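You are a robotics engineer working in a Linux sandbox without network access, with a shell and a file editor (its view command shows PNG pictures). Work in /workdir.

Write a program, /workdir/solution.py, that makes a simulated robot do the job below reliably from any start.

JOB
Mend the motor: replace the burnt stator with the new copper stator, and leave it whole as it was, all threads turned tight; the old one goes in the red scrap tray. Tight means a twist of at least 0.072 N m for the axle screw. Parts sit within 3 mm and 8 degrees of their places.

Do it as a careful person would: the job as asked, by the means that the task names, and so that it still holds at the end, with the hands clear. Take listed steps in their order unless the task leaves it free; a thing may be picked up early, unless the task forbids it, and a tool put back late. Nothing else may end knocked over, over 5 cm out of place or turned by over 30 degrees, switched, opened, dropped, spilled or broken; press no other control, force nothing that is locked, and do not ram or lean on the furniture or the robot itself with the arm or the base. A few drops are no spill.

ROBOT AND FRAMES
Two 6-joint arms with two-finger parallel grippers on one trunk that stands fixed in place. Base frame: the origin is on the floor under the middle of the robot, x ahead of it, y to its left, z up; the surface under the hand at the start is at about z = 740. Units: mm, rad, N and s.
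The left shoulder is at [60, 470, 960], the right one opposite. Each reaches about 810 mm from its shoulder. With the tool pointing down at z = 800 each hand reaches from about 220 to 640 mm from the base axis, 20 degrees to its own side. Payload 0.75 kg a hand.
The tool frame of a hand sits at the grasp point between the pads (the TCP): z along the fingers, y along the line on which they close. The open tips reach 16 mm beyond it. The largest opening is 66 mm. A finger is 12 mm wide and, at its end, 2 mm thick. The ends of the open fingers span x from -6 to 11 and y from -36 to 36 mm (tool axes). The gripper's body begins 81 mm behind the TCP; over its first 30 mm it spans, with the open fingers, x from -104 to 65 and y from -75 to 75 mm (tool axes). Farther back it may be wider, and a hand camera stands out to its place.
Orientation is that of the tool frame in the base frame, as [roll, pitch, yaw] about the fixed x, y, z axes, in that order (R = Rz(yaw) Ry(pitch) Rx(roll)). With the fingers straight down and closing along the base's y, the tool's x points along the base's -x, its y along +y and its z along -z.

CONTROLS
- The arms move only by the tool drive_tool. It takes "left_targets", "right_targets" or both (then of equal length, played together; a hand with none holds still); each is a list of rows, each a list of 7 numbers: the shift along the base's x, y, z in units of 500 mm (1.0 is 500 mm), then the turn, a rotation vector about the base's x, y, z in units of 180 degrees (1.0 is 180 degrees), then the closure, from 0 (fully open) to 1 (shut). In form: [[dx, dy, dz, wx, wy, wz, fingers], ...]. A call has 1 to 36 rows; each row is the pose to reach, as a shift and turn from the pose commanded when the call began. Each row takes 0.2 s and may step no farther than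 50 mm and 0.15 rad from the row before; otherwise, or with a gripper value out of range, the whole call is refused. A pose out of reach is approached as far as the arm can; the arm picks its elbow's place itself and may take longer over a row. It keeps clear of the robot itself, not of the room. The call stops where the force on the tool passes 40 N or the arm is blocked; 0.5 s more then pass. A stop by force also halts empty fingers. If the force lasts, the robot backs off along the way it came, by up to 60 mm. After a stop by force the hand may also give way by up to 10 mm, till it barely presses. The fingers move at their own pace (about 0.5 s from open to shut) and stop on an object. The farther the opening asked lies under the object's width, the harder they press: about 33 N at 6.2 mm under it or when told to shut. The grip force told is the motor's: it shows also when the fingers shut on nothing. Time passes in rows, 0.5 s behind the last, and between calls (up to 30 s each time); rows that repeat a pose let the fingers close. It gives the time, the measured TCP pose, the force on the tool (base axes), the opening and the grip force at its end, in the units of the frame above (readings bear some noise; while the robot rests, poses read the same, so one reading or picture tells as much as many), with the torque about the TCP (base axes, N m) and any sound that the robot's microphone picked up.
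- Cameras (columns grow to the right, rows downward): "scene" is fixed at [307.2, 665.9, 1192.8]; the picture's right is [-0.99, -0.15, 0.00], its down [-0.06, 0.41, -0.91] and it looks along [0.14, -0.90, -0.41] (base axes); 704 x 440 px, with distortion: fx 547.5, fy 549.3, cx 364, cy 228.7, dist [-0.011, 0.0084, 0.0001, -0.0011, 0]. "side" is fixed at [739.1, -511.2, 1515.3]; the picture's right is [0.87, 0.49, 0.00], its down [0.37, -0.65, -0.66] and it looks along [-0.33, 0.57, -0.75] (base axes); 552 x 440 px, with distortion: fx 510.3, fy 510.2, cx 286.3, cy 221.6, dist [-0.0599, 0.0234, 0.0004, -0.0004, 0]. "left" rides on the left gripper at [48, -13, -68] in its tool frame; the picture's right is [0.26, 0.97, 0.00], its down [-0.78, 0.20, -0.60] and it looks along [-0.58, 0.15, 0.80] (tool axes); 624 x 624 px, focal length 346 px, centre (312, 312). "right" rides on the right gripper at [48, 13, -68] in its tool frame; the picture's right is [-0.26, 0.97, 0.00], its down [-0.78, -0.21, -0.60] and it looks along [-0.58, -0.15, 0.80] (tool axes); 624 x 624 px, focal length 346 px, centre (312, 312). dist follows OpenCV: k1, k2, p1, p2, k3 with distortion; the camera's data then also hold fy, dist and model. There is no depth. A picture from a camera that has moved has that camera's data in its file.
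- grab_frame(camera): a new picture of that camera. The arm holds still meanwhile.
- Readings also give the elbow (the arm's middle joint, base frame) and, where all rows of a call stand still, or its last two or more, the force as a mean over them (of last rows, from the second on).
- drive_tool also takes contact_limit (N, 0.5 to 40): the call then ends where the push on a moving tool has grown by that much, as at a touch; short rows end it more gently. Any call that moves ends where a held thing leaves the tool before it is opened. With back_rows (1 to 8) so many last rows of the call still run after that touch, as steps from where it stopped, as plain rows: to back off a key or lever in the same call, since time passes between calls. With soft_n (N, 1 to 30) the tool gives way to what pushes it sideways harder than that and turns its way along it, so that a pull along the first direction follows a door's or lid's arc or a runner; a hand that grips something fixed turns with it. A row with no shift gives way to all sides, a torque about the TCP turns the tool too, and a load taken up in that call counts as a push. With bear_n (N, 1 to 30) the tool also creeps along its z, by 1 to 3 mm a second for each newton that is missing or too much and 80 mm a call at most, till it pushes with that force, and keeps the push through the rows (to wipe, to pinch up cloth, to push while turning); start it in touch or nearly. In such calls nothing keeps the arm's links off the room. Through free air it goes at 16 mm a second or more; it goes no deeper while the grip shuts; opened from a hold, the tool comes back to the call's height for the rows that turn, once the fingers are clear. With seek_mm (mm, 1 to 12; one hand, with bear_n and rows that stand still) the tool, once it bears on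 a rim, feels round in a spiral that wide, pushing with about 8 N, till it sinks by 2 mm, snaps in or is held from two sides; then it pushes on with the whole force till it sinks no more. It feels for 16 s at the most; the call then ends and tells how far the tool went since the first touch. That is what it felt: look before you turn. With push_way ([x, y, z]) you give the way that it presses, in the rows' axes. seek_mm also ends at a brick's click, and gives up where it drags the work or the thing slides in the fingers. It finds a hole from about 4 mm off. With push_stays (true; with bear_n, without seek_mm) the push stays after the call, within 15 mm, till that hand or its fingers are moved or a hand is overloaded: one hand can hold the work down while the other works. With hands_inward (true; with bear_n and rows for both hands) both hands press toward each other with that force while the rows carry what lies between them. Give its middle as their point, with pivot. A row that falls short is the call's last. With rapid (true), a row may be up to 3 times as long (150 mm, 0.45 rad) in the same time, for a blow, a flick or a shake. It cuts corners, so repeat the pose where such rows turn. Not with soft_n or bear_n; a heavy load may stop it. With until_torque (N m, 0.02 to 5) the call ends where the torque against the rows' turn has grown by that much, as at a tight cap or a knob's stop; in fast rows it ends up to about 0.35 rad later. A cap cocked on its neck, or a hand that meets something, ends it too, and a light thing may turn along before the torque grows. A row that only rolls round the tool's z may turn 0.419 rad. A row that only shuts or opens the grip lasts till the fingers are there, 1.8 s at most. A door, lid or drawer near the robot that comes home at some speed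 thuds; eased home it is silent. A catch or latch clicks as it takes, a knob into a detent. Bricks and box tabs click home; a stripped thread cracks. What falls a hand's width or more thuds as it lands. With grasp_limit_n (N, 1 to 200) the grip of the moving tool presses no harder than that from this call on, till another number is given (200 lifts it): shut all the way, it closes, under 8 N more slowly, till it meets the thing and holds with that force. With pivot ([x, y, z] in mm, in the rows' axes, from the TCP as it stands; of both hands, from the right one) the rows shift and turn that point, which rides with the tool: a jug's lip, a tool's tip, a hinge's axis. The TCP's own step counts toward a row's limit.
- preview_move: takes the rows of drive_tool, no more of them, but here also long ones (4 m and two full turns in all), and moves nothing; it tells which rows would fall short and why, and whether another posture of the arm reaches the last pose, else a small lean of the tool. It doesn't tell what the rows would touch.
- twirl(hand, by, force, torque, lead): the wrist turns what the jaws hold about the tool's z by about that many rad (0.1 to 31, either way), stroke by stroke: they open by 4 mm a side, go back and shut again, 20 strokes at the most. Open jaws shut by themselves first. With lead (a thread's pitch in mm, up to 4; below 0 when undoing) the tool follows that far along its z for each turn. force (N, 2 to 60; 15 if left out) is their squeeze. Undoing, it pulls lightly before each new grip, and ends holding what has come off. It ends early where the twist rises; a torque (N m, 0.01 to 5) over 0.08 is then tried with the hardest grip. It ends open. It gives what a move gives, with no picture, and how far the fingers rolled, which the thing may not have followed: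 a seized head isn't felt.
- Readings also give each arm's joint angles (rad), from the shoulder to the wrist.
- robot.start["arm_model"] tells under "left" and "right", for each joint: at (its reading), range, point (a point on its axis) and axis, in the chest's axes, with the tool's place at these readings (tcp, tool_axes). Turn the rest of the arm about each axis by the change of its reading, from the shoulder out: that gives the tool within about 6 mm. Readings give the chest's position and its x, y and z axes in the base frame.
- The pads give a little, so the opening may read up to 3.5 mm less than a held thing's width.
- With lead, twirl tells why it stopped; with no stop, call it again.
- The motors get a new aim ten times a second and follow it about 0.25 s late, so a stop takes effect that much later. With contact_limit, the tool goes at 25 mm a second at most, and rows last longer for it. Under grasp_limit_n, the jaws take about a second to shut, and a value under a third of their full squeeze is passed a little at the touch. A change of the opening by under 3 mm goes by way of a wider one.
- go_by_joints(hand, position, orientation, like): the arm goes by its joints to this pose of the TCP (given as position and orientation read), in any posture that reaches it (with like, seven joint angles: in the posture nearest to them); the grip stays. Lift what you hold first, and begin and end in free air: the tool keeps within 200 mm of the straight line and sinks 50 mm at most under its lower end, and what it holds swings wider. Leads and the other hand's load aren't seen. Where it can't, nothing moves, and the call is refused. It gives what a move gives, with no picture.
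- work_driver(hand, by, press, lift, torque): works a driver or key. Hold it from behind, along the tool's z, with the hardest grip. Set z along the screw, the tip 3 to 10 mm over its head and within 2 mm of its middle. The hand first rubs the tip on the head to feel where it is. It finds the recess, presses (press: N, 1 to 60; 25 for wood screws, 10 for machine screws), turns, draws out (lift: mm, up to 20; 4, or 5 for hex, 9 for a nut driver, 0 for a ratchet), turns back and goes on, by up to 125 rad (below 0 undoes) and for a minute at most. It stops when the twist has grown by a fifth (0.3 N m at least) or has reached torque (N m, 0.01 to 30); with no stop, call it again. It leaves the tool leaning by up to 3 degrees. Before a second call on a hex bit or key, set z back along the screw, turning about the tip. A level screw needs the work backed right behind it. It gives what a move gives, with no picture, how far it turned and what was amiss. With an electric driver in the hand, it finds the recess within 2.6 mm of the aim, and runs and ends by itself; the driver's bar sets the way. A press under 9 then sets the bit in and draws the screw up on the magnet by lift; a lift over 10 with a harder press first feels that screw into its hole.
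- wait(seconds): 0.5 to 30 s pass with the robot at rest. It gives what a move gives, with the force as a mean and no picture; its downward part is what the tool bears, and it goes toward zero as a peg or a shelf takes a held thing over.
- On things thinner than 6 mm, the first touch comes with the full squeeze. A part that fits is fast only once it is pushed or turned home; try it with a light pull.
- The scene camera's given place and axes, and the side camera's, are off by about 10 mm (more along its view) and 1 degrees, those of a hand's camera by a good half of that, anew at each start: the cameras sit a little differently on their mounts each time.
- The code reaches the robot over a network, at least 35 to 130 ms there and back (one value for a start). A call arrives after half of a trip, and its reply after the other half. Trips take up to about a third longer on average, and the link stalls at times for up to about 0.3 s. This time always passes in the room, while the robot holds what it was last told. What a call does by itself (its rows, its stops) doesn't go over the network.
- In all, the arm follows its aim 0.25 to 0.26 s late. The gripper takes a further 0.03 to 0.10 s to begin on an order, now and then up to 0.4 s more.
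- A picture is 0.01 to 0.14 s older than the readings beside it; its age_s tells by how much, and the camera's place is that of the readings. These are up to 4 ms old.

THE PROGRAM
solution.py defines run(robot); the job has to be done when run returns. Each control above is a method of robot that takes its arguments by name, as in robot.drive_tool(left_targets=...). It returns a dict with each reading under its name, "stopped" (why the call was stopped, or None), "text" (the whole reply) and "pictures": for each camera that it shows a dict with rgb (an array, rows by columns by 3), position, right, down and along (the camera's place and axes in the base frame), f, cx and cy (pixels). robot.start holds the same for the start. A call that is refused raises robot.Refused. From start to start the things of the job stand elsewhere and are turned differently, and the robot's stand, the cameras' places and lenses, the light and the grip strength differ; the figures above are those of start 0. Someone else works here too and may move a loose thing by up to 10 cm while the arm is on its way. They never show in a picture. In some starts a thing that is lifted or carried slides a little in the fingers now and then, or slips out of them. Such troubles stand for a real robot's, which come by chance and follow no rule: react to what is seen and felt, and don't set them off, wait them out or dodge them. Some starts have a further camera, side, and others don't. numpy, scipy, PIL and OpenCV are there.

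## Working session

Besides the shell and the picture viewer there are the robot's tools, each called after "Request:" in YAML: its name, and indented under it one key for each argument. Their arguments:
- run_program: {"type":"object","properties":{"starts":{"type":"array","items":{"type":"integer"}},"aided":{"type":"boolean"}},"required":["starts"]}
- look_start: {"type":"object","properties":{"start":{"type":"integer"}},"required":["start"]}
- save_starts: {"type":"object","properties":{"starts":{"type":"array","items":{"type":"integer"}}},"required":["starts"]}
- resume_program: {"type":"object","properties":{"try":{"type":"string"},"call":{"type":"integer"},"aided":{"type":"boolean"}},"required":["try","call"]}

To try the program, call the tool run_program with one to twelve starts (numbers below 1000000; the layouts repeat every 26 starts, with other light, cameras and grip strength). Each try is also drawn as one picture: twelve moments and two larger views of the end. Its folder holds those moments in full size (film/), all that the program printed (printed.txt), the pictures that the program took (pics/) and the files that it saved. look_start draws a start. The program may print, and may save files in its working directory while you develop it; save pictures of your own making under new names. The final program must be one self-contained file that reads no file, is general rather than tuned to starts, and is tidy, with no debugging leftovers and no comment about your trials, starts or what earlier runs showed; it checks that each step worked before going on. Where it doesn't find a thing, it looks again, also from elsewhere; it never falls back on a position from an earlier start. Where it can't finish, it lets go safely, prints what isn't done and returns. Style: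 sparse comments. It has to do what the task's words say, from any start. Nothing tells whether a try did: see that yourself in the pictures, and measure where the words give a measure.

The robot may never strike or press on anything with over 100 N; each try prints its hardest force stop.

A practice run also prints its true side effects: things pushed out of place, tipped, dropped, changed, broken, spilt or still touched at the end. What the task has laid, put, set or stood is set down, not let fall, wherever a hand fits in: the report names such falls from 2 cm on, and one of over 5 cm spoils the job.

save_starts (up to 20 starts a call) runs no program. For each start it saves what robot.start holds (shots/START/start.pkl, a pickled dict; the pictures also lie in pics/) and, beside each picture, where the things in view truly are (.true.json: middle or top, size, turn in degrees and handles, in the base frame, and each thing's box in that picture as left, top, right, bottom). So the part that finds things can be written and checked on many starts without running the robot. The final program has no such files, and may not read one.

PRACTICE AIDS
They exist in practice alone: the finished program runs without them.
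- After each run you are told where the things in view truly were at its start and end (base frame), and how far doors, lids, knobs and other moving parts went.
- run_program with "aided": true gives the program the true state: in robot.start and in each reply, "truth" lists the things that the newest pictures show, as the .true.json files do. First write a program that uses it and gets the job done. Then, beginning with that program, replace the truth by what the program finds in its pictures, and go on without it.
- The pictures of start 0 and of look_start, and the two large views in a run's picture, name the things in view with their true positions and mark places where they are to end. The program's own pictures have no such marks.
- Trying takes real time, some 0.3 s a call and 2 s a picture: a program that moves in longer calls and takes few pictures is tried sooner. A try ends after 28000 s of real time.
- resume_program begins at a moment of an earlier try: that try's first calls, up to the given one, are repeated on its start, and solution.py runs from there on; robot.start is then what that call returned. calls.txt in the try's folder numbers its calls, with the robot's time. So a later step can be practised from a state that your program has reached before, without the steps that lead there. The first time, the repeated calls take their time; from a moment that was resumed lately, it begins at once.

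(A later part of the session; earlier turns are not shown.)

```bash
cd /workdir; for r in 023 024 025; do echo == $r; grep -v "^snap" runs/${r}_start1/out.txt | cut -c1-150 | tail -38; done
```

```text
== 023
  76 0.328 +-0.033 lag 31.2 [ 1.78 -1.62 -4.78] 5.2 23.7 screw -47.0 driver 37.0 1 -94.0
  82 0.405 +-0.045 lag 39.4 [ 1.38 -1.   -4.87] 5.1 23.7 screw -52.0 driver 32.0 1 -94.0
  88 0.460 +-0.031 lag 45.7 [ 0.79 -0.49 -4.76] 4.0 23.6 screw -58.0 driver 26.0 0 -95.0
  95 0.475 +-0.040 lag 49.2 [ 0.59  0.62 -4.87] 4.8 23.6 screw -63.0 driver 21.0 1 -95.0
  101 0.483 +-0.089 lag 38.7 [ 0.49  1.03 -4.96] 6.3 23.6 screw -69.0 driver 15.0 1 -96.0
  107 0.503 +-0.088 lag 40.1 [ 0.39  1.34 -4.97] 2.2 23.6 screw -73.0 driver 11.0 2 -96.0
  113 0.333 +-0.094 lag 27.8 [ 0.5   1.34 -4.97] 1.8 23.6 screw -79.0 driver 5.0 2 -97.0
  120 0.290 +-0.037 lag 25.6 [ 0.59  1.44 -4.96] 1.5 23.2 screw -82.0 driver 2.0 1 -97.0
  126 0.373 +-0.030 lag 32.2 [ 0.59  1.64 -5.16] 2.1 22.4 screw -83.0 driver 1.0 1 -97.0
  132 0.240 +-0.029 lag 23.9 [ 0.79  2.35 -5.45] 6.5 21.7 screw -84.0 driver 1.0 1 -97.0
  139 0.208 +-0.028 lag 20.5 [ 0.79  2.24 -5.56] 1.6 20.3 screw -84.0 driver 1.0 1 -97.0
  145 0.682 +-0.029 lag 70.2 [ 0.69  2.36 -5.54] 3.3 20.0 screw -84.0 driver 0.0 1 -98.0
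  151 0.650 +-0.162 lag 45.9 [ 0.69  2.15 -5.55] 3.0 20.0 screw -90.0 driver -6.0 1 -98.0
  158 0.473 +-0.089 lag 42.2 [ 1.19  1.52 -5.58] 1.2 20.0 screw -96.0 driver -12.0 1 -99.0
  164 0.492 +-0.097 lag 41.0 [ 1.29  1.43 -5.56] 2.1 20.0 screw -102.0 driver -18.0 1 -99.0
  170 0.542 +-0.094 lag 45.3 [ 1.19  1.34 -5.54] 1.9 20.0 screw -108.0 driver -24.0 1 -100.0
  176 0.643 +-0.124 lag 52.0 [ 1.28  1.01 -5.58] 3.9 20.1 screw -114.0 driver -30.0 1 -100.0
  183 0.642 +-0.100 lag 55.4 [ 1.19  1.03 -5.55] 3.0 20.1 screw -119.0 driver -36.0 1 -100.0
  189 0.673 +-0.119 lag 54.3 [ 1.    1.15 -5.54] 0.5 20.2 screw -125.0 driver -41.0 1 -101.0
  195 0.755 +-0.108 lag 65.1 [ 1.09  0.93 -5.45] 1.6 20.2 screw -131.0 driver -47.0 1 -101.0
  202 0.802 +-0.138 lag 67.8 [ 1.09  0.92 -5.47] 2.6 20.3 screw -136.0 driver -52.0 1 -102.0
  208 0.672 +-0.097 lag 63.0 [ 0.8   1.23 -5.47] 2.5 21.3 screw -140.0 driver -56.0 1 -102.0
  214 0.682 +-0.118 lag 57.8 [-0.1   1.84 -5.39] 5.3 21.6 screw -144.0 driver -60.0 2 -103.0
  221 0.510 +-0.282 lag 4.5 [ 0.    2.14 -4.99] 5.6 22.3 screw -146.0 driver -62.0 2 -103.0
  227 0.033 +-0.013 lag -0.5 [ 0.2   1.92 -4.9 ] 6.0 22.3 screw -146.0 driver -74.0 1 -103.0
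  233 0.025 +-0.017 lag 3.6 [ 0.49  1.71 -5.02] 4.2 22.3 screw -146.0 driver -80.0 1 -103.0
  239 0.005 +-0.033 lag 9.0 [ 0.69  1.6  -5.02] 1.5 22.3 screw -146.0 driver -87.0 1 -103.0
  246 0.020 +-0.027 lag 5.0 [ 0.99  1.59 -5.03] 1.3 22.3 screw -146.0 driver -93.0 1 -103.0
  252 0.010 +-0.007 lag 3.9 [ 1.19  1.49 -5.03] 1.7 22.3 screw -146.0 driver -100.0 1 -103.0
  258 0.010 +-0.012 lag 7.2 [ 1.39  1.38 -5.03] 2.5 22.3 screw -146.0 driver -106.0 1 -103.0
  265 0.035 +-0.011 lag 8.3 [ 1.39  1.08 -5.13] 1.6 22.2 screw -146.0 driver -112.0 1 -103.0
  271 0.010 +-0.024 lag 6.3 [ 1.58  0.87 -5.14] 1.9 22.2 screw -146.0 driver -119.0 1 -103.0
  277 0.017 +-0.015 lag 3.9 [ 1.68  0.77 -5.04] 1.9 22.2 screw -146.0 driver -125.0 1 -103.0
  284 0.010 +-0.012 lag 1.8 [ 1.88  0.96 -5.13] 5.0 22.2 screw -146.0 driver -132.0 1 -103.0
  290 0.007 +-0.016 lag 3.0 [ 1.78  0.89 -5.3 ] 2.7 22.2 screw -146.0 driver -138.0 1 -103.0
  296 0.020 +-0.027 lag 2.1 [ 1.78  0.78 -5.92] 0.5 22.2 screw -146.0 driver -145.0 1 -103.0
  303 0.007 +-0.023 lag 6.5 [ 1.88  0.07 -5.93] 0.2 22.2 screw -146.0 driver -151.0 1 -103.0
  309 0.570 +-0.047 lag 56.4 [ 1.78  0.08 -6.01] 6.0 22.2 screw -147.0 driver -153.0 1 -103.0
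== 024
   land True 1 miss [ 0.01 -0.12  1.25] [ 0.18 -0.04  0.17] sag [  1. -19.  -6.  -1.   1.   4.] 1.6s
   land True 1 miss [ 0.65 -0.1   0.48] [-0.04  0.07  0.05] sag [  2. -20.  -3.  -1.  -3.   5.] 1.8s
   land True 2 miss [-0.27 -0.02 -0.97] [-0.22 -0.03  0.05] sag [  0. -24.  -4.   3.  -2.   2.] 3.2s
   TRUE yellow screwdriver ([464.0, -149.0, 902.0], 7.0, 1)
   TRUE axle screw ([465.0, -150.0, 811.0], -90.0, 0)
  3 -0.017 +-0.012 lag 5.6 [-0.81  1.3  -4.15] 23.9 screw -89.0 driver 5.0 1 -90.0
  6 0.010 +-0.008 lag 5.1 [-0.61  1.6  -4.15] 23.9 screw -89.0 driver 2.0 2 -90.0
  9 0.060 +-0.008 lag 6.6 [-0.51  1.6  -4.14] 23.9 screw -89.0 driver -1.0 2 -90.0
  11 0.040 +-0.008 lag 6.0 [-0.61  1.8  -4.34] 23.9 screw -89.0 driver -4.0 2 -90.0
  14 0.070 +-0.022 lag 10.1 [-0.61  2.01 -4.33] 23.9 screw -91.0 driver -6.0 2 -90.0
  17 0.077 +-0.009 lag 10.0 [-0.51  2.22 -4.42] 23.9 screw -93.0 driver -9.0 2 -90.0
  20 0.063 +-0.009 lag 6.8 [-0.41  2.12 -4.32] 23.9 screw -96.0 driver -12.0 2 -90.0
  23 0.127 +-0.029 lag 12.3 [-0.21  2.12 -4.42] 23.9 screw -99.0 driver -14.0 2 -90.0
  26 0.157 +-0.009 lag 18.8 [-0.01  2.1  -4.43] 23.9 screw -102.0 driver -17.0 2 -90.0
  29 0.133 +-0.019 lag 15.4 [ 0.09  2.01 -4.42] 23.9 screw -104.0 driver -20.0 2 -90.0
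  32 0.157 +-0.009 lag 17.0 [ 0.19  1.9  -4.44] 23.9 screw -107.0 driver -22.0 2 -90.0
  34 0.210 +-0.029 lag 29.1 [ 0.29  1.9  -4.44] 23.9 screw -109.0 driver -25.0 2 -90.0
  37 0.223 +-0.037 lag 21.7 [ 0.69  1.99 -4.23] 23.9 screw -112.0 driver -28.0 2 -91.0
  40 0.277 +-0.005 lag 31.6 [ 0.69  1.89 -4.23] 23.9 screw -115.0 driver -31.0 2 -91.0
  43 0.293 +-0.017 lag 37.0 [ 0.78  1.79 -4.22] 23.9 screw -117.0 driver -33.0 2 -91.0
back
  -5 -0.025 +-0.005 lag -7.6 [ 0.69  2.01 -4.29] 23.9 screw -118.0 driver -31.0 2 -91.0
  -9 0.000 +-0.000 lag -5.2 [ 0.59  2.1  -4.31] 23.9 screw -118.0 driver -27.0 2 -91.0
  -14 -0.075 +-0.005 lag -6.1 [ 0.39  2.2  -4.32] 23.9 screw -118.0 driver -22.0 2 -91.0
  -18 -0.200 +-0.050 lag -22.5 [ 0.18  2.31 -4.3 ] 23.9 screw -115.0 driver -19.0 2 -91.0
  -23 -0.215 +-0.035 lag -27.4 [-0.21  2.62 -4.61] 23.9 screw -110.0 driver -14.0 2 -91.0
  -28 -0.125 +-0.035 lag -12.0 [-0.41  2.72 -4.62] 23.6 screw -105.0 driver -9.0 2 -91.0
  -32 -0.120 +-0.010 lag -9.4 [-0.71  2.83 -4.62] 23.6 screw -100.0 driver -5.0 2 -91.0
  -37 -0.075 +-0.005 lag -14.9 [-1.11  2.73 -4.51] 23.6 screw -96.0 driver 0.0 2 -91.0
  -41 -0.020 +-0.010 lag -3.2 [-1.21  2.72 -4.42] 23.6 screw -90.0 driver 5.0 2 -90.0
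  -46 -0.015 +-0.015 lag -9.9 [-1.51  2.83 -4.52] 23.6 screw -86.0 driver 10.0 3 -90.0
  -50 -0.035 +-0.005 lag -5.9 [-1.41  2.93 -4.53] 23.6 screw -81.0 driver 15.0 3 -90.0
  -55 -0.065 +-0.005 lag -6.9 [-1.61  2.94 -4.51] 23.6 screw -76.0 driver 19.0 3 -90.0
  -60 -0.035 +-0.015 lag -5.0 [-1.81  2.84 -4.53] 23.6 screw -71.0 driver 24.0 3 -90.0
  -64 -0.030 +-0.020 lag -10.0 [-2.11  2.84 -4.63] 23.6 screw -66.0 driver 28.0 3 -90.0
  -69 -0.045 +-0.015 lag -3.2 [-2.11  2.53 -4.54] 23.6 screw -62.0 driver 33.0 3 -90.0
  -73 -0.060 +-0.010 lag -4.0 [-2.21  2.54 -4.53] 23.6 screw -57.0 driver 38.0 3 -90.0
== 025
  86 0.433 +-0.029 lag 53.9 [ 1.59 -0.22 -4.4 ] 23.6 screw -69.0 driver -75.0 1 -93.0
  89 0.513 +-0.026 lag 52.6 [ 1.39 -0.   -4.48] 23.6 screw -71.0 driver -77.0 1 -93.0
  92 0.607 +-0.057 lag 63.0 [ 1.29  0.21 -4.47] 23.6 screw -73.0 driver -79.0 1 -93.0
  95 0.567 +-0.042 lag 60.7 [ 0.9   0.92 -4.27] 23.5 screw -74.0 driver -80.0 2 -94.0
  97 0.543 +-0.012 lag 54.5 [ 0.3   1.55 -4.36] 23.5 screw -75.0 driver -81.0 2 -94.0
  100 0.483 +-0.033 lag 51.8 [ 0.1   1.95 -4.75] 23.4 screw -75.0 driver -81.0 2 -95.0
  103 0.463 +-0.039 lag 43.3 [-0.1   2.06 -4.85] 23.1 screw -76.0 driver -82.0 2 -95.0
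  106 0.400 +-0.022 lag 39.0 [-0.2   2.06 -4.95] 22.9 screw -76.0 driver -82.0 2 -95.0
  109 0.360 +-0.029 lag 34.7 [-0.3   1.96 -4.96] 22.5 screw -76.0 driver -82.0 1 -95.0
  112 0.200 +-0.008 lag 22.0 [-0.6   2.36 -4.77] 21.9 screw -77.0 driver -82.0 2 -96.0
  115 0.170 +-0.008 lag 20.4 [-0.8   2.75 -4.78] 21.3 screw -77.0 driver -82.0 2 -96.0
  117 0.243 +-0.005 lag 28.7 [-0.9   2.85 -4.8 ] 20.9 screw -77.0 driver -82.0 2 -96.0
  120 0.363 +-0.048 lag 41.8 [-0.8   3.05 -5.  ] 20.5 screw -77.0 driver -83.0 2 -96.0
  123 0.480 +-0.022 lag 57.8 [-0.8   3.05 -4.99] 20.4 screw -77.0 driver -83.0 2 -96.0
  126 0.450 +-0.082 lag 41.3 [-0.7   3.05 -5.  ] 20.4 screw -77.0 driver -83.0 2 -96.0
  129 0.393 +-0.074 lag 39.6 [-0.5   2.94 -5.  ] 20.4 screw -80.0 driver -86.0 2 -97.0
  132 0.473 +-0.090 lag 45.6 [-0.4   2.94 -5.  ] 20.4 screw -83.0 driver -89.0 2 -97.0
  135 0.437 +-0.082 lag 36.6 [-0.2   3.15 -4.99] 20.4 screw -86.0 driver -92.0 2 -97.0
  138 0.413 +-0.069 lag 38.7 [-0.1   3.15 -4.99] 20.4 screw -89.0 driver -95.0 2 -98.0
  140 0.437 +-0.058 lag 45.5 [-0.    2.95 -4.98] 20.4 screw -91.0 driver -97.0 2 -98.0
back
  -5 -0.020 +-0.020 lag -6.8 [-0.11  2.74 -5.08] 20.4 screw -94.0 driver -98.0 2 -98.0
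  -9 -0.050 +-0.010 lag -7.2 [-0.5   2.85 -4.98] 20.4 screw -94.0 driver -93.0 2 -98.0
  -14 -0.005 +-0.005 lag -8.7 [-0.5   2.84 -5.09] 20.4 screw -94.0 driver -89.0 2 -98.0
  -18 -0.440 +-0.010 lag -56.7 [-0.5   2.84 -5.09] 20.4 screw -94.0 driver -88.0 2 -98.0
  -23 -0.615 +-0.015 lag -69.0 [-0.31  2.31 -5.13] 20.4 screw -92.0 driver -86.0 2 -97.0
  -28 -0.595 +-0.005 lag -64.5 [-0.41  2.31 -5.13] 20.4 screw -87.0 driver -81.0 2 -97.0
  -32 -0.580 +-0.030 lag -65.0 [-0.51  2.31 -5.13] 20.4 screw -83.0 driver -77.0 2 -97.0
  -37 -0.525 +-0.015 lag -56.0 [-0.61  2.31 -5.12] 20.4 screw -78.0 driver -72.0 2 -96.0
  -41 -0.470 +-0.030 lag -55.0 [-0.71  2.32 -5.12] 20.4 screw -73.0 driver -67.0 2 -96.0
  -46 -0.450 +-0.040 lag -45.6 [-0.81  2.32 -5.12] 20.4 screw -68.0 driver -62.0 2 -95.0
  -50 -0.395 +-0.015 lag -45.4 [-1.01  2.32 -5.33] 20.4 screw -64.0 driver -58.0 2 -95.0
  -55 -0.350 +-0.020 lag -42.1 [-1.11  2.32 -5.32] 20.4 screw -59.0 driver -53.0 2 -95.0
  -60 -0.355 +-0.035 lag -36.6 [-1.21  2.33 -5.31] 20.4 screw -54.0 driver -48.0 3 -94.0
  -64 -0.350 +-0.000 lag -32.4 [-1.41  2.32 -5.33] 20.4 screw -49.0 driver -43.0 3 -94.0
  -69 -0.285 +-0.015 lag -34.6 [-1.61  2.33 -5.11] 20.4 screw -44.0 driver -39.0 3 -94.0
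  -73 -0.260 +-0.000 lag -29.8 [-1.71  2.33 -5.12] 20.4 screw -39.0 driver -34.0 3 -93.0
  -78 -0.220 +-0.010 lag -21.8 [-1.91  2.44 -5.12] 20.4 screw -34.0 driver -29.0 3 -93.0
```

```bash
cd /workdir; ls -la . src dev old; wc -l src/*.py dbg.py; cat b.sh o.sh
```

```text
.:
total 3756
drwxr-xr-x 10 agent agent    4096 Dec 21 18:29 .
drwxr-xr-x 22 root  root     4096 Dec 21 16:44 ..
drwxr-xr-x  2 agent agent    4096 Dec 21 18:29 __pycache__
-rwxr-xr-x  1 agent agent      97 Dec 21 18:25 b.sh
-rw-r--r--  1 agent agent    2254 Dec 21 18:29 dbg.py
drwxr-xr-x  2 agent agent    4096 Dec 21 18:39 dev
-rw-r--r--  1 agent agent    2391 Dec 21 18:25 e21.py
-rw-r--r--  1 agent agent 1916086 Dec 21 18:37 m.png
-rw-r--r--  1 agent agent 1825369 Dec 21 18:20 m1.png
-rw-r--r--  1 agent agent     545 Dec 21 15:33 mont.py
-rwxr-xr-x  1 agent agent      79 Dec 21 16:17 o.sh
drwxr-xr-x  3 agent agent    4096 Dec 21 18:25 old
drwxr-xr-x  2 agent agent    4096 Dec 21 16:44 pics
drwxr-xr-x 38 agent agent    4096 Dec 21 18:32 runs
drwxr-xr-x 28 agent agent    4096 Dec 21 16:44 shots
-rw-r--r--  1 agent agent   31156 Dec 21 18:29 solution.py
drwxr-xr-x  2 agent agent    4096 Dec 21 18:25 src
drwxr-xr-x  3 agent agent    4096 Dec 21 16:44 start0
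-rw-r--r--  1 agent agent     831 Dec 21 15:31 summ.py
-rw-r--r--  1 agent agent    2516 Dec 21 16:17 x_common.py

dev:
total 3540
drwxr-xr-x  2 agent agent    4096 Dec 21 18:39 .
drwxr-xr-x 10 agent agent    4096 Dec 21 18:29 ..
-rw-r--r--  1 agent agent     745 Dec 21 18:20 c1.py
-rw-r--r--  1 agent agent     439 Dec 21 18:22 c2.py
-rw-r--r--  1 agent agent    4815 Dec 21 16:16 c_arm_old.py
-rw-r--r--  1 agent agent    2349 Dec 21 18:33 common.py
-rw-r--r--  1 agent agent    1073 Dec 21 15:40 core0.py
-rw-r--r--  1 agent agent    1435 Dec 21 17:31 d1.py
-rw-r--r--  1 agent agent    1322 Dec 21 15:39 g1.py
-rw-r--r--  1 agent agent    2106 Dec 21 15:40 g2.py
-rw-r--r--  1 agent agent    1942 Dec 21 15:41 g3.py
-rw-r--r--  1 agent agent 1162948 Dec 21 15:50 g4.pkl
-rw-r--r--  1 agent agent    2849 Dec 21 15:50 g4.py
-rw-r--r--  1 agent agent    1413 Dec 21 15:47 g5.py
-rw-r--r--  1 agent agent 1162982 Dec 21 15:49 g6.pkl
-rw-r--r--  1 agent agent    1475 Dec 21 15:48 g6.py
-rw-r--r--  1 agent agent 1180700 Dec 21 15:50 g7.pkl
-rw-r--r--  1 agent agent     810 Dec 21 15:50 g7.py
-rw-r--r--  1 agent agent    1524 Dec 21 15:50 g8.py
-rw-r--r--  1 agent agent     606 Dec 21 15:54 k1.py
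-rw-r--r--  1 agent agent     704 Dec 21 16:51 k2.py
-rw-r--r--  1 agent agent     844 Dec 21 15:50 kin.py
-rw-r--r--  1 agent agent    1043 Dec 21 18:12 r1.py
-rw-r--r--  1 agent agent     391 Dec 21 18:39 r2.py
-rw-r--r--  1 agent agent    2828 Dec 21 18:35 shape.py
-rw-r--r--  1 agent agent     659 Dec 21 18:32 sheet.py
-rw-r--r--  1 agent agent    1123 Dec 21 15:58 t1.py
-rw-r--r--  1 agent agent     350 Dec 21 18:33 v1.py
-rw-r--r--  1 agent agent    1832 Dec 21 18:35 v2.py
-rw-r--r--  1 agent agent    2678 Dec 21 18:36 v3.py

old:
total 108
drwxr-xr-x  3 agent agent 4096 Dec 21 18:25 .
drwxr-xr-x 10 agent agent 4096 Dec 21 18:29 ..
-rw-r--r--  1 agent agent 1928 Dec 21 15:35 base.py
-rw-r--r--  1 agent agent 1315 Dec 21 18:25 dbg.py
-rw-r--r--  1 agent agent  777 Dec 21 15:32 e1.py
-rw-r--r--  1 agent agent 2199 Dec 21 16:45 e10.py
-rw-r--r--  1 agent agent 1512 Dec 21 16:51 e11.py
-rw-r--r--  1 agent agent 1505 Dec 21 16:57 e12.py
-rw-r--r--  1 agent agent 1499 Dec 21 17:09 e13.py
-rw-r--r--  1 agent agent 1235 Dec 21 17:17 e14.py
-rw-r--r--  1 agent agent 1445 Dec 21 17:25 e15.py
-rw-r--r--  1 agent agent 1030 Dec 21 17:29 e16.py
-rw-r--r--  1 agent agent 1125 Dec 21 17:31 e17.py
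-rw-r--r--  1 agent agent  996 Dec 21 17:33 e18.py
-rw-r--r--  1 agent agent 1416 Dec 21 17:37 e19.py
-rw-r--r--  1 agent agent  986 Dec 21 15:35 e2.py
-rw-r--r--  1 agent agent 2597 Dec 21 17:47 e20.py
-rw-r--r--  1 agent agent  874 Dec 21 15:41 e3.py
-rw-r--r--  1 agent agent 1255 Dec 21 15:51 e4.py
-rw-r--r--  1 agent agent  859 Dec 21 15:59 e5.py
-rw-r--r--  1 agent agent 1482 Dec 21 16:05 e6.py
-rw-r--r--  1 agent agent 1592 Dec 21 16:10 e7.py
-rw-r--r--  1 agent agent  967 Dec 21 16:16 e8.py
-rw-r--r--  1 agent agent 1033 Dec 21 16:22 e9.py
-rw-r--r--  1 agent agent  824 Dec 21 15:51 kin_part.py
drwxr-xr-x  2 agent agent 4096 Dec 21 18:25 src
-rw-r--r--  1 agent agent 2516 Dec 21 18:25 x_common.py

src:
total 44
drwxr-xr-x  2 agent agent  4096 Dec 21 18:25 .
drwxr-xr-x 10 agent agent  4096 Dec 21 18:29 ..
-rw-r--r--  1 agent agent  3004 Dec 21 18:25 a_geom.py
-rw-r--r--  1 agent agent 10957 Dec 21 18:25 b_edges.py
-rw-r--r--  1 agent agent  9264 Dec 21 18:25 c_arm.py
-rw-r--r--  1 agent agent  2160 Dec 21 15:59 d_motor.py
-rw-r--r--  1 agent agent  1126 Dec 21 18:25 d_things.py
  104 src/a_geom.py
  232 src/b_edges.py
  213 src/c_arm.py
   48 src/d_motor.py
   28 src/d_things.py
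   49 dbg.py
  674 total
#!/bin/bash
cd /workdir; cat src/*.py dbg.py $1 > solution.py; python3 -m py_compile solution.py
#!/bin/bash
cat $(ls -d /workdir/runs/* | tail -1)/out.txt | cut -c1-${1:-240}
```

```bash
cd /workdir; cat src/a_geom.py src/b_edges.py
```

```text
"""Replace the burnt stator of the lift motor: strip the axle, swap the stator, rebuild, tighten."""
import cv2
import numpy as np
from scipy.ndimage import gaussian_filter1d
from scipy.spatial.transform import Rotation

UP = np.array([0., 0., 1.])
DOWN = np.diag([-1., 1., -1.])
JOINTS = [0, 1, 3, 4, 5, 6]


class Trouble(Exception):
    pass


def vec(*v):
    return np.array(v, float)


def norm(v):
    return float(np.linalg.norm(v))


def unit(v):
    return v / (np.linalg.norm(v, axis=-1, keepdims=True) + 1e-12)


def rot(v):
    return Rotation.from_rotvec(v).as_matrix()


def rotvec(R):
    return Rotation.from_matrix(R).as_rotvec()


def spin(angle):
    return rot([0, 0, angle])


def orthonormal(R):
    u, _, v = np.linalg.svd(R)
    return u @ v


def between(a, b):
    """The least turn that takes direction a to b."""
    axis = np.cross(a, b)
    return unit(axis) * np.arctan2(norm(axis), a @ b)


def tilt(R):
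    return float(np.arccos(np.clip(abs(R[2, 2]), 0, 1)))


def azimuth(v):
    return float(np.arctan2(v[1], v[0]))


def wrap(a, period=2 * np.pi):
    return (a + period / 2) % period - period / 2


def facing(yaw, lean=0.):
    """Tool axes with the fingers down, the camera looking toward yaw and the tips swung that way by lean."""
    return spin(yaw) @ rot([0, -lean, 0]) @ DOWN


class Chain:
    def __init__(self, model, chest):
        self.at = np.array(model['at'])[JOINTS]
        self.limits = np.array(model['range'])[JOINTS]
        self.points = np.array(model['point'])[JOINTS] + chest
        self.axes = unit(np.array(model['axis'])[JOINTS])
        self.tcp = np.array(model['tcp']) + chest
        self.R = orthonormal(np.array(model['tool_axes']).T)
        self.shoulder = self.points[1]
        self.span = norm(self.points[2] - self.shoulder) + norm(self.points[4] - self.points[2])
        self.hand = norm(self.tcp - self.points[4])

    def forward(self, q):
        R, t, axes, points = np.eye(3), np.zeros(3), [], []
        turns = Rotation.from_rotvec(self.axes * (q - self.at)[:, None]).as_matrix()
        for axis, point, Q in zip(self.axes, self.points, turns):
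            axes.append(R @ axis)
            points.append(R @ point + t)
            t = t + R @ (point - Q @ point)
            R = R @ Q
        p = R @ self.tcp + t
        return p, R @ self.R, np.vstack([np.cross(axes, p - np.array(points)).T, np.transpose(axes)])

    def inverse(self, p, R, q):
        q = np.array(q, float)
        for _ in range(40):
            p0, R0, J = self.forward(q)
            step = np.linalg.lstsq(J, np.r_[p - p0, rotvec(R @ R0.T)], rcond=None)[0]
            q += step / max(1, np.abs(step).max() / .3)
            q[2] = max(q[2], .3)
            if np.abs(step).max() < 1e-6:
                break
        return q

    def slack(self, p, R):
        """How much farther the wrist could go from the shoulder at this tool pose."""
        return self.span - np.linalg.norm(p - self.hand * R[:, 2] - self.shoulder, axis=-1)


# Hue and its spread, then ranges of saturation and value, once the table's colour has been brought to TEAL.
TEAL = vec(90, 143, 143)
COLOURS = {'table': (180, 13, (.24, .52), (45, 400)), 'blue': (211, 16, (.6, 1), (35, 400)),
           'red': (357, 13, (.45, 1), (30, 400)), 'copper': (24, 14, (.35, 1), (60, 400)),
           'yellow': (48, 12, (.5, 1), (70, 400)), 'dark': (0, 180, (0, .6), (0, 58))}


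def disc(radius):
    return cv2.getStructuringElement(cv2.MORPH_ELLIPSE, (2 * radius + 1,) * 2)


def white_balance(picture):
    rgb = np.asarray(picture['rgb'])[..., :3].astype(np.float32)
    h, s, v = cv2.split(cv2.cvtColor(rgb, cv2.COLOR_RGB2HSV))
    table = (np.abs(h - 180) < 28) & (s > .2) & (s < .6) & (v > 50)
    return TEAL / np.median(rgb[table], 0) if table.mean() > .05 else np.ones(3)


def sample(image, p):
    p = np.asarray(p, np.float32)
    flat = p.reshape(-1, p.shape[-2], 2)
    out = cv2.remap(image, flat[..., 0], flat[..., 1], cv2.INTER_LINEAR, borderMode=cv2.BORDER_REPLICATE)
    return out.reshape(p.shape[:-1] + image.shape[2:])


class Shot:
    """A picture with the place (t) and axes (R) of its camera; covered marks what the hand hides."""

    def __init__(self, picture, R=None, t=None, balance=1.):
        self.image = (np.asarray(picture['rgb'])[..., :3] * balance).astype(np.float32)
        self.f = vec(picture['f'], picture.get('fy', picture['f']))
        self.c = vec(picture['cx'], picture['cy']) - .5
        self.R = orthonormal(np.stack([picture[k] for k in ('right', 'down', 'along')], 1)) if R is None else R
        self.t = np.array(picture['position'], float) if t is None else t
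        self.covered = np.zeros(self.image.shape[:2], np.uint8)
        self.cache = {}

    def project(self, P):
        X = (P - self.t) @ self.R
        return X[..., :2] / np.maximum(X[..., 2:], 1) * self.f + self.c

    def ray(self, p):
        u = (np.asarray(p, float) - self.c) / self.f
        return np.concatenate([u, np.ones_like(u[..., :1])], -1) @ self.R.T

    def drop(self, p, z):
        d = self.ray(p)
        return self.t + d * ((z - self.t[2]) / np.minimum(d[..., 2:], -1e-3))

    def sees(self, p, margin=5):
        h, w = self.covered.shape
        i = np.clip(np.rint(p), 0, [w - 1, h - 1]).astype(int)
        return (p > margin).all(-1) & (p < [w - margin, h - margin]).all(-1) & (self.covered[i[..., 1], i[..., 0]] == 0)

    def coloured(self, name):
        if 'hsv' not in self.cache:
            self.cache['hsv'] = cv2.split(cv2.cvtColor(cv2.GaussianBlur(self.image, (0, 0), .8), cv2.COLOR_RGB2HSV))
        if name not in self.cache:
            (h, s, v), (hue, spread, saturation, value) = self.cache['hsv'], COLOURS[name]
            mask = (np.abs(wrap(h - hue, 360)) <= spread) & (s >= saturation[0]) & (s <= saturation[1])
            self.cache[name] = (mask & (v > value[0]) & (v < value[1]) & (self.covered == 0)).astype(np.float32)
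        return self.cache[name]

    def share(self, name, P):
        """How many of the points in view have this colour, as a share."""
        p = self.project(P)
        seen = self.sees(p)
        return float(sample(self.coloured(name), p)[seen].mean()) if seen.sum() > len(p) / 4 else 0.

    def blobs(self, name, z, join=3):
        """Patches of a colour, as places on the plane at z with their areas in square mm."""
        mask = cv2.morphologyEx(self.coloured(name), cv2.MORPH_CLOSE, disc(join)).astype(np.uint8)
        for contour in cv2.findContours(mask, cv2.RETR_EXTERNAL, cv2.CHAIN_APPROX_NONE)[0]:
            if len(contour) > 16 and (unit(self.ray(contour[:, 0]))[:, 2] < -.35).all():
                hull = self.drop(cv2.convexHull(contour)[:, 0], z)[:, :2].astype(np.float32)
                m = cv2.moments(hull)
                if m['m00'] > 20:
                    yield vec(m['m10'] / m['m00'], m['m01'] / m['m00'], z), m['m00'], hull

    def across(self, P, T):
        """Image points and outward normals of edge points P that run anticlockwise along T."""
        p = self.project(P)
        d = unit(self.project(P + .01 * T) - p)
        return p, np.stack([-d[..., 1], d[..., 0]], -1)

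    def slopes(self):
        if 'slopes' not in self.cache:
            g = cv2.GaussianBlur(np.sqrt(self.image + 8), (0, 0), 1.3)
            self.cache['slopes'] = [cv2.Sobel(g, cv2.CV_32F, a, 1 - a, scale=.125) for a in (1, 0)]
        return self.cache['slopes']

    def contrast(self, p, n):
        gx, gy = self.slopes()
        return np.linalg.norm(sample(gx, p) * n[..., :1] + sample(gy, p) * n[..., 1:], axis=-1)

    def edges(self, p, n, reach):
        """Offset along n and strength of the sharpest edge near each p."""
        s = np.arange(-reach - 3, reach + 3.01, .5)
        profile = sample(self.image, p[:, None] + s[:, None] * n[:, None])
        d = 2 * np.linalg.norm(gaussian_filter1d(profile, 1.6, axis=1, order=1), axis=2)
        peak = (d[:, 6:-6] >= d[:, 5:-7]) & (d[:, 6:-6] >= d[:, 7:-5])
        rank = np.where(peak, np.sqrt(d[:, 6:-6]) / (1 + .5 * (s[6:-6] / reach) ** 2), 0)
        i, k = np.arange(len(p)), rank.argmax(1) + 6
        bend = np.minimum(d[i, k - 1] - 2 * d[i, k] + d[i, k + 1], -1e-6)
        return s[k] + np.clip(.25 * (d[i, k - 1] - d[i, k + 1]) / bend, -.5, .5), d[i, k] * peak.any(1)


class Fit:
    def __init__(self, R, t, share, count, information):
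        self.R, self.t, self.share, self.count, self.information = R, t, share, count, information


def fit_outline(shot, outline, R, t, prior, reaches=(4, 2.5, 1.5, 1.5), centre=None):
    """Pose (R, t) that lays outline(camera place in the thing's frame) on the picture's edges.

    prior holds the standard deviations of shift and turn about centre (the first guess if left out)."""
    R0, t0 = (R, t) if centre is None else centre
    stiff = np.diag(1 / np.asarray(prior, float) ** 2) if np.ndim(prior) == 1 else prior
    share, count, information = 0., 0, np.zeros((6, 6))
    for reach in reaches:
        P, T = outline((shot.t - t) @ R)
        p, n = shot.across(P @ R.T + t, T @ R.T)
        seen = shot.sees(p)
        if seen.sum() < 8:
            return Fit(R, t, 0., 0, np.zeros((6, 6)))
        P, p, n = P[seen], p[seen], n[seen]
        offset, strength = shot.edges(p, n, reach)
        goal, found = p + offset[:, None] * n, strength > 2
        for scale in (reach / 2, reach / 3, reach / 4, reach / 4):
            W = P @ R.T + t
            X = (W - shot.t) @ shot.R
            e = ((X[:, :2] / X[:, 2:] * shot.f + shot.c - goal) * n).sum(1)
            m = n * shot.f / X[:, 2:]
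            g = np.c_[m, -(m * X[:, :2]).sum(1) / X[:, 2]] @ shot.R.T
            A = np.c_[g, np.cross(W - t, g)]
            weight = found / (1 + (e / scale) ** 2) ** 1.5 * min(1, 25 / len(e)) / scale ** 2
            information = A.T @ (A * weight[:, None])
            x = -np.linalg.solve(information + stiff, A.T @ (weight * e) + stiff @ np.r_[t - t0, rotvec(R @ R0.T)])
            R, t = rot(x[3:]) @ R, t + x[:3]
        good = found & (np.abs(e) < .9)
        share, count = good.mean(), int(good.sum())
    return Fit(R, t, share, count, information)


def best_shift(shot, outline, R, t, shifts):
    """Of the given shifts of a thing, the one that shows most contrast along its outline."""
    P, T = outline((shot.t - t) @ R)
    every = max(1, len(P) // 90)
    p, n = shot.across((P[::every] @ R.T + t)[None] + shifts[:, None], (T[::every] @ R.T)[None])
    seen = shot.sees(p)
    score = (np.tanh(shot.contrast(p, n) / .5) * seen).sum(1) / (seen.sum(1) + .15 * p.shape[1])
    return t + shifts[score.argmax()], score.max()


def grid(half, step):
    axes = [np.arange(-np.floor(h / step), np.floor(h / step) + .5) * step for h in half]
    return np.stack(np.meshgrid(*axes, indexing='ij'), -1).reshape(-1, len(half))


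def ring(radius, z, count=72):
    a = np.linspace(0, 2 * np.pi, count, endpoint=False)
    return np.c_[radius * np.cos(a), radius * np.sin(a), z + 0 * a], np.c_[-np.sin(a), np.cos(a), 0 * a]


def frame(a, b, z, count=30):
    corners = np.array([[a, -b, z], [a, b, z], [-a, b, z], [-a, -b, z]])
    sides = np.roll(corners, -1, 0) - corners
    P = corners[:, None] + np.linspace(.04, .96, count)[:, None] * sides[:, None]
    return P.reshape(-1, 3), np.repeat(unit(sides), count, 0)


def turned_away(edge, eye):
    """Edge points whose side wall the eye can't see, so that they lie on the silhouette."""
    P, T = edge
    return (np.cross(T, UP) * (eye - P)).sum(1) < 0


def behind(P, eye, radius, low, high, axis=(0, 0)):
    """Points that an upright cylinder hides from an eye above them."""
    start = np.maximum(low, P[:, 2])
    slant = (eye - P)[:, :2] / np.maximum(eye[2] - P[:, 2:], 1)
    a = P[:, :2] - axis + slant * (start - P[:, 2])[:, None]
    d = slant * (high - start)[:, None]
    s = np.clip(-(a * d).sum(1) / ((d * d).sum(1) + 1e-9), 0, 1)
    return (start < high) & (np.linalg.norm(a + s[:, None] * d, axis=1) < radius)


def only(edge, keep):
    return edge[0][keep], edge[1][keep]


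def joined(*edges):
    return np.vstack([e[0] for e in edges]), np.vstack([e[1] for e in edges])


# The three straight edges of a fingertip, in tool axes from its pad's plane.
FINGER = np.array([[[10.5, 7.36, 4.], [8.1, 2.01, 16.15]],
                   [[8.1, 0., 16.15], [-1.6, -.13, 15.84]],
                   [[-1.6, -.13, 15.84], [-5.9, 1.08, 4.05]]])
TIP = 16.


def finger_outline(width):
    edges = []
    for side in (-1, 1):
        for (a, b), s in zip(FINGER, (np.linspace(-.8, .9, 24), np.linspace(.15, .85, 8), np.linspace(.1, 1.8, 24))):
            P = (a + s[:, None] * (b - a) + [0, width / 2, 0]) * [1, side, 1]
            edges.append((P, np.tile(unit(b - a) * [side, 1, side], (len(s), 1))))
    return joined(*edges)


def find_mount(picture, R, t, width):
    """Place of a hand camera in its tool frame, from the outline of the dark fingers."""
    shot, outline = Shot(picture, R, t), finger_outline(width)
    light = cv2.GaussianBlur(np.log(shot.image.max(2) + 10), (0, 0), 2)
    shifts = (grid((13, 13, 18), 1.5) * [1, 1, 1.5]) @ R.T
    p, n = shot.across(outline[0][None, ::2] + shifts[:, None], outline[1][None, ::2])
    score = np.clip(sample(light, p + 5 * n) - sample(light, p - 5 * n), -1, 1).mean(1)
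    fit = fit_outline(shot, lambda eye: outline, np.eye(3), shifts[score.argmax()], [30] * 3 + [.03] * 3, (7, 4, 2, 1.5, 1.5))
    return fit.R.T @ R, fit.R.T @ (t - fit.t), fit.share


def cover_fingers(shot, p, R, width):
    for side in (-1, 1):
        a, b, c = FINGER[0], FINGER[1], FINGER[2]
        corners = np.array([a[1], b[0], b[1], c[0] + 5.2 * (c[1] - c[0]), a[1] + 5.2 * (a[0] - a[1]), [24, 30, -44]])
        points = shot.project(((corners + [0, width / 2, 0]) * [1, side, 1]) @ R.T + p)
        hull = cv2.convexHull(np.rint(points).astype(np.int32))
        cv2.fillConvexPoly(shot.covered, hull, 1)
        cv2.polylines(shot.covered, [hull], True, 1, 9)
```

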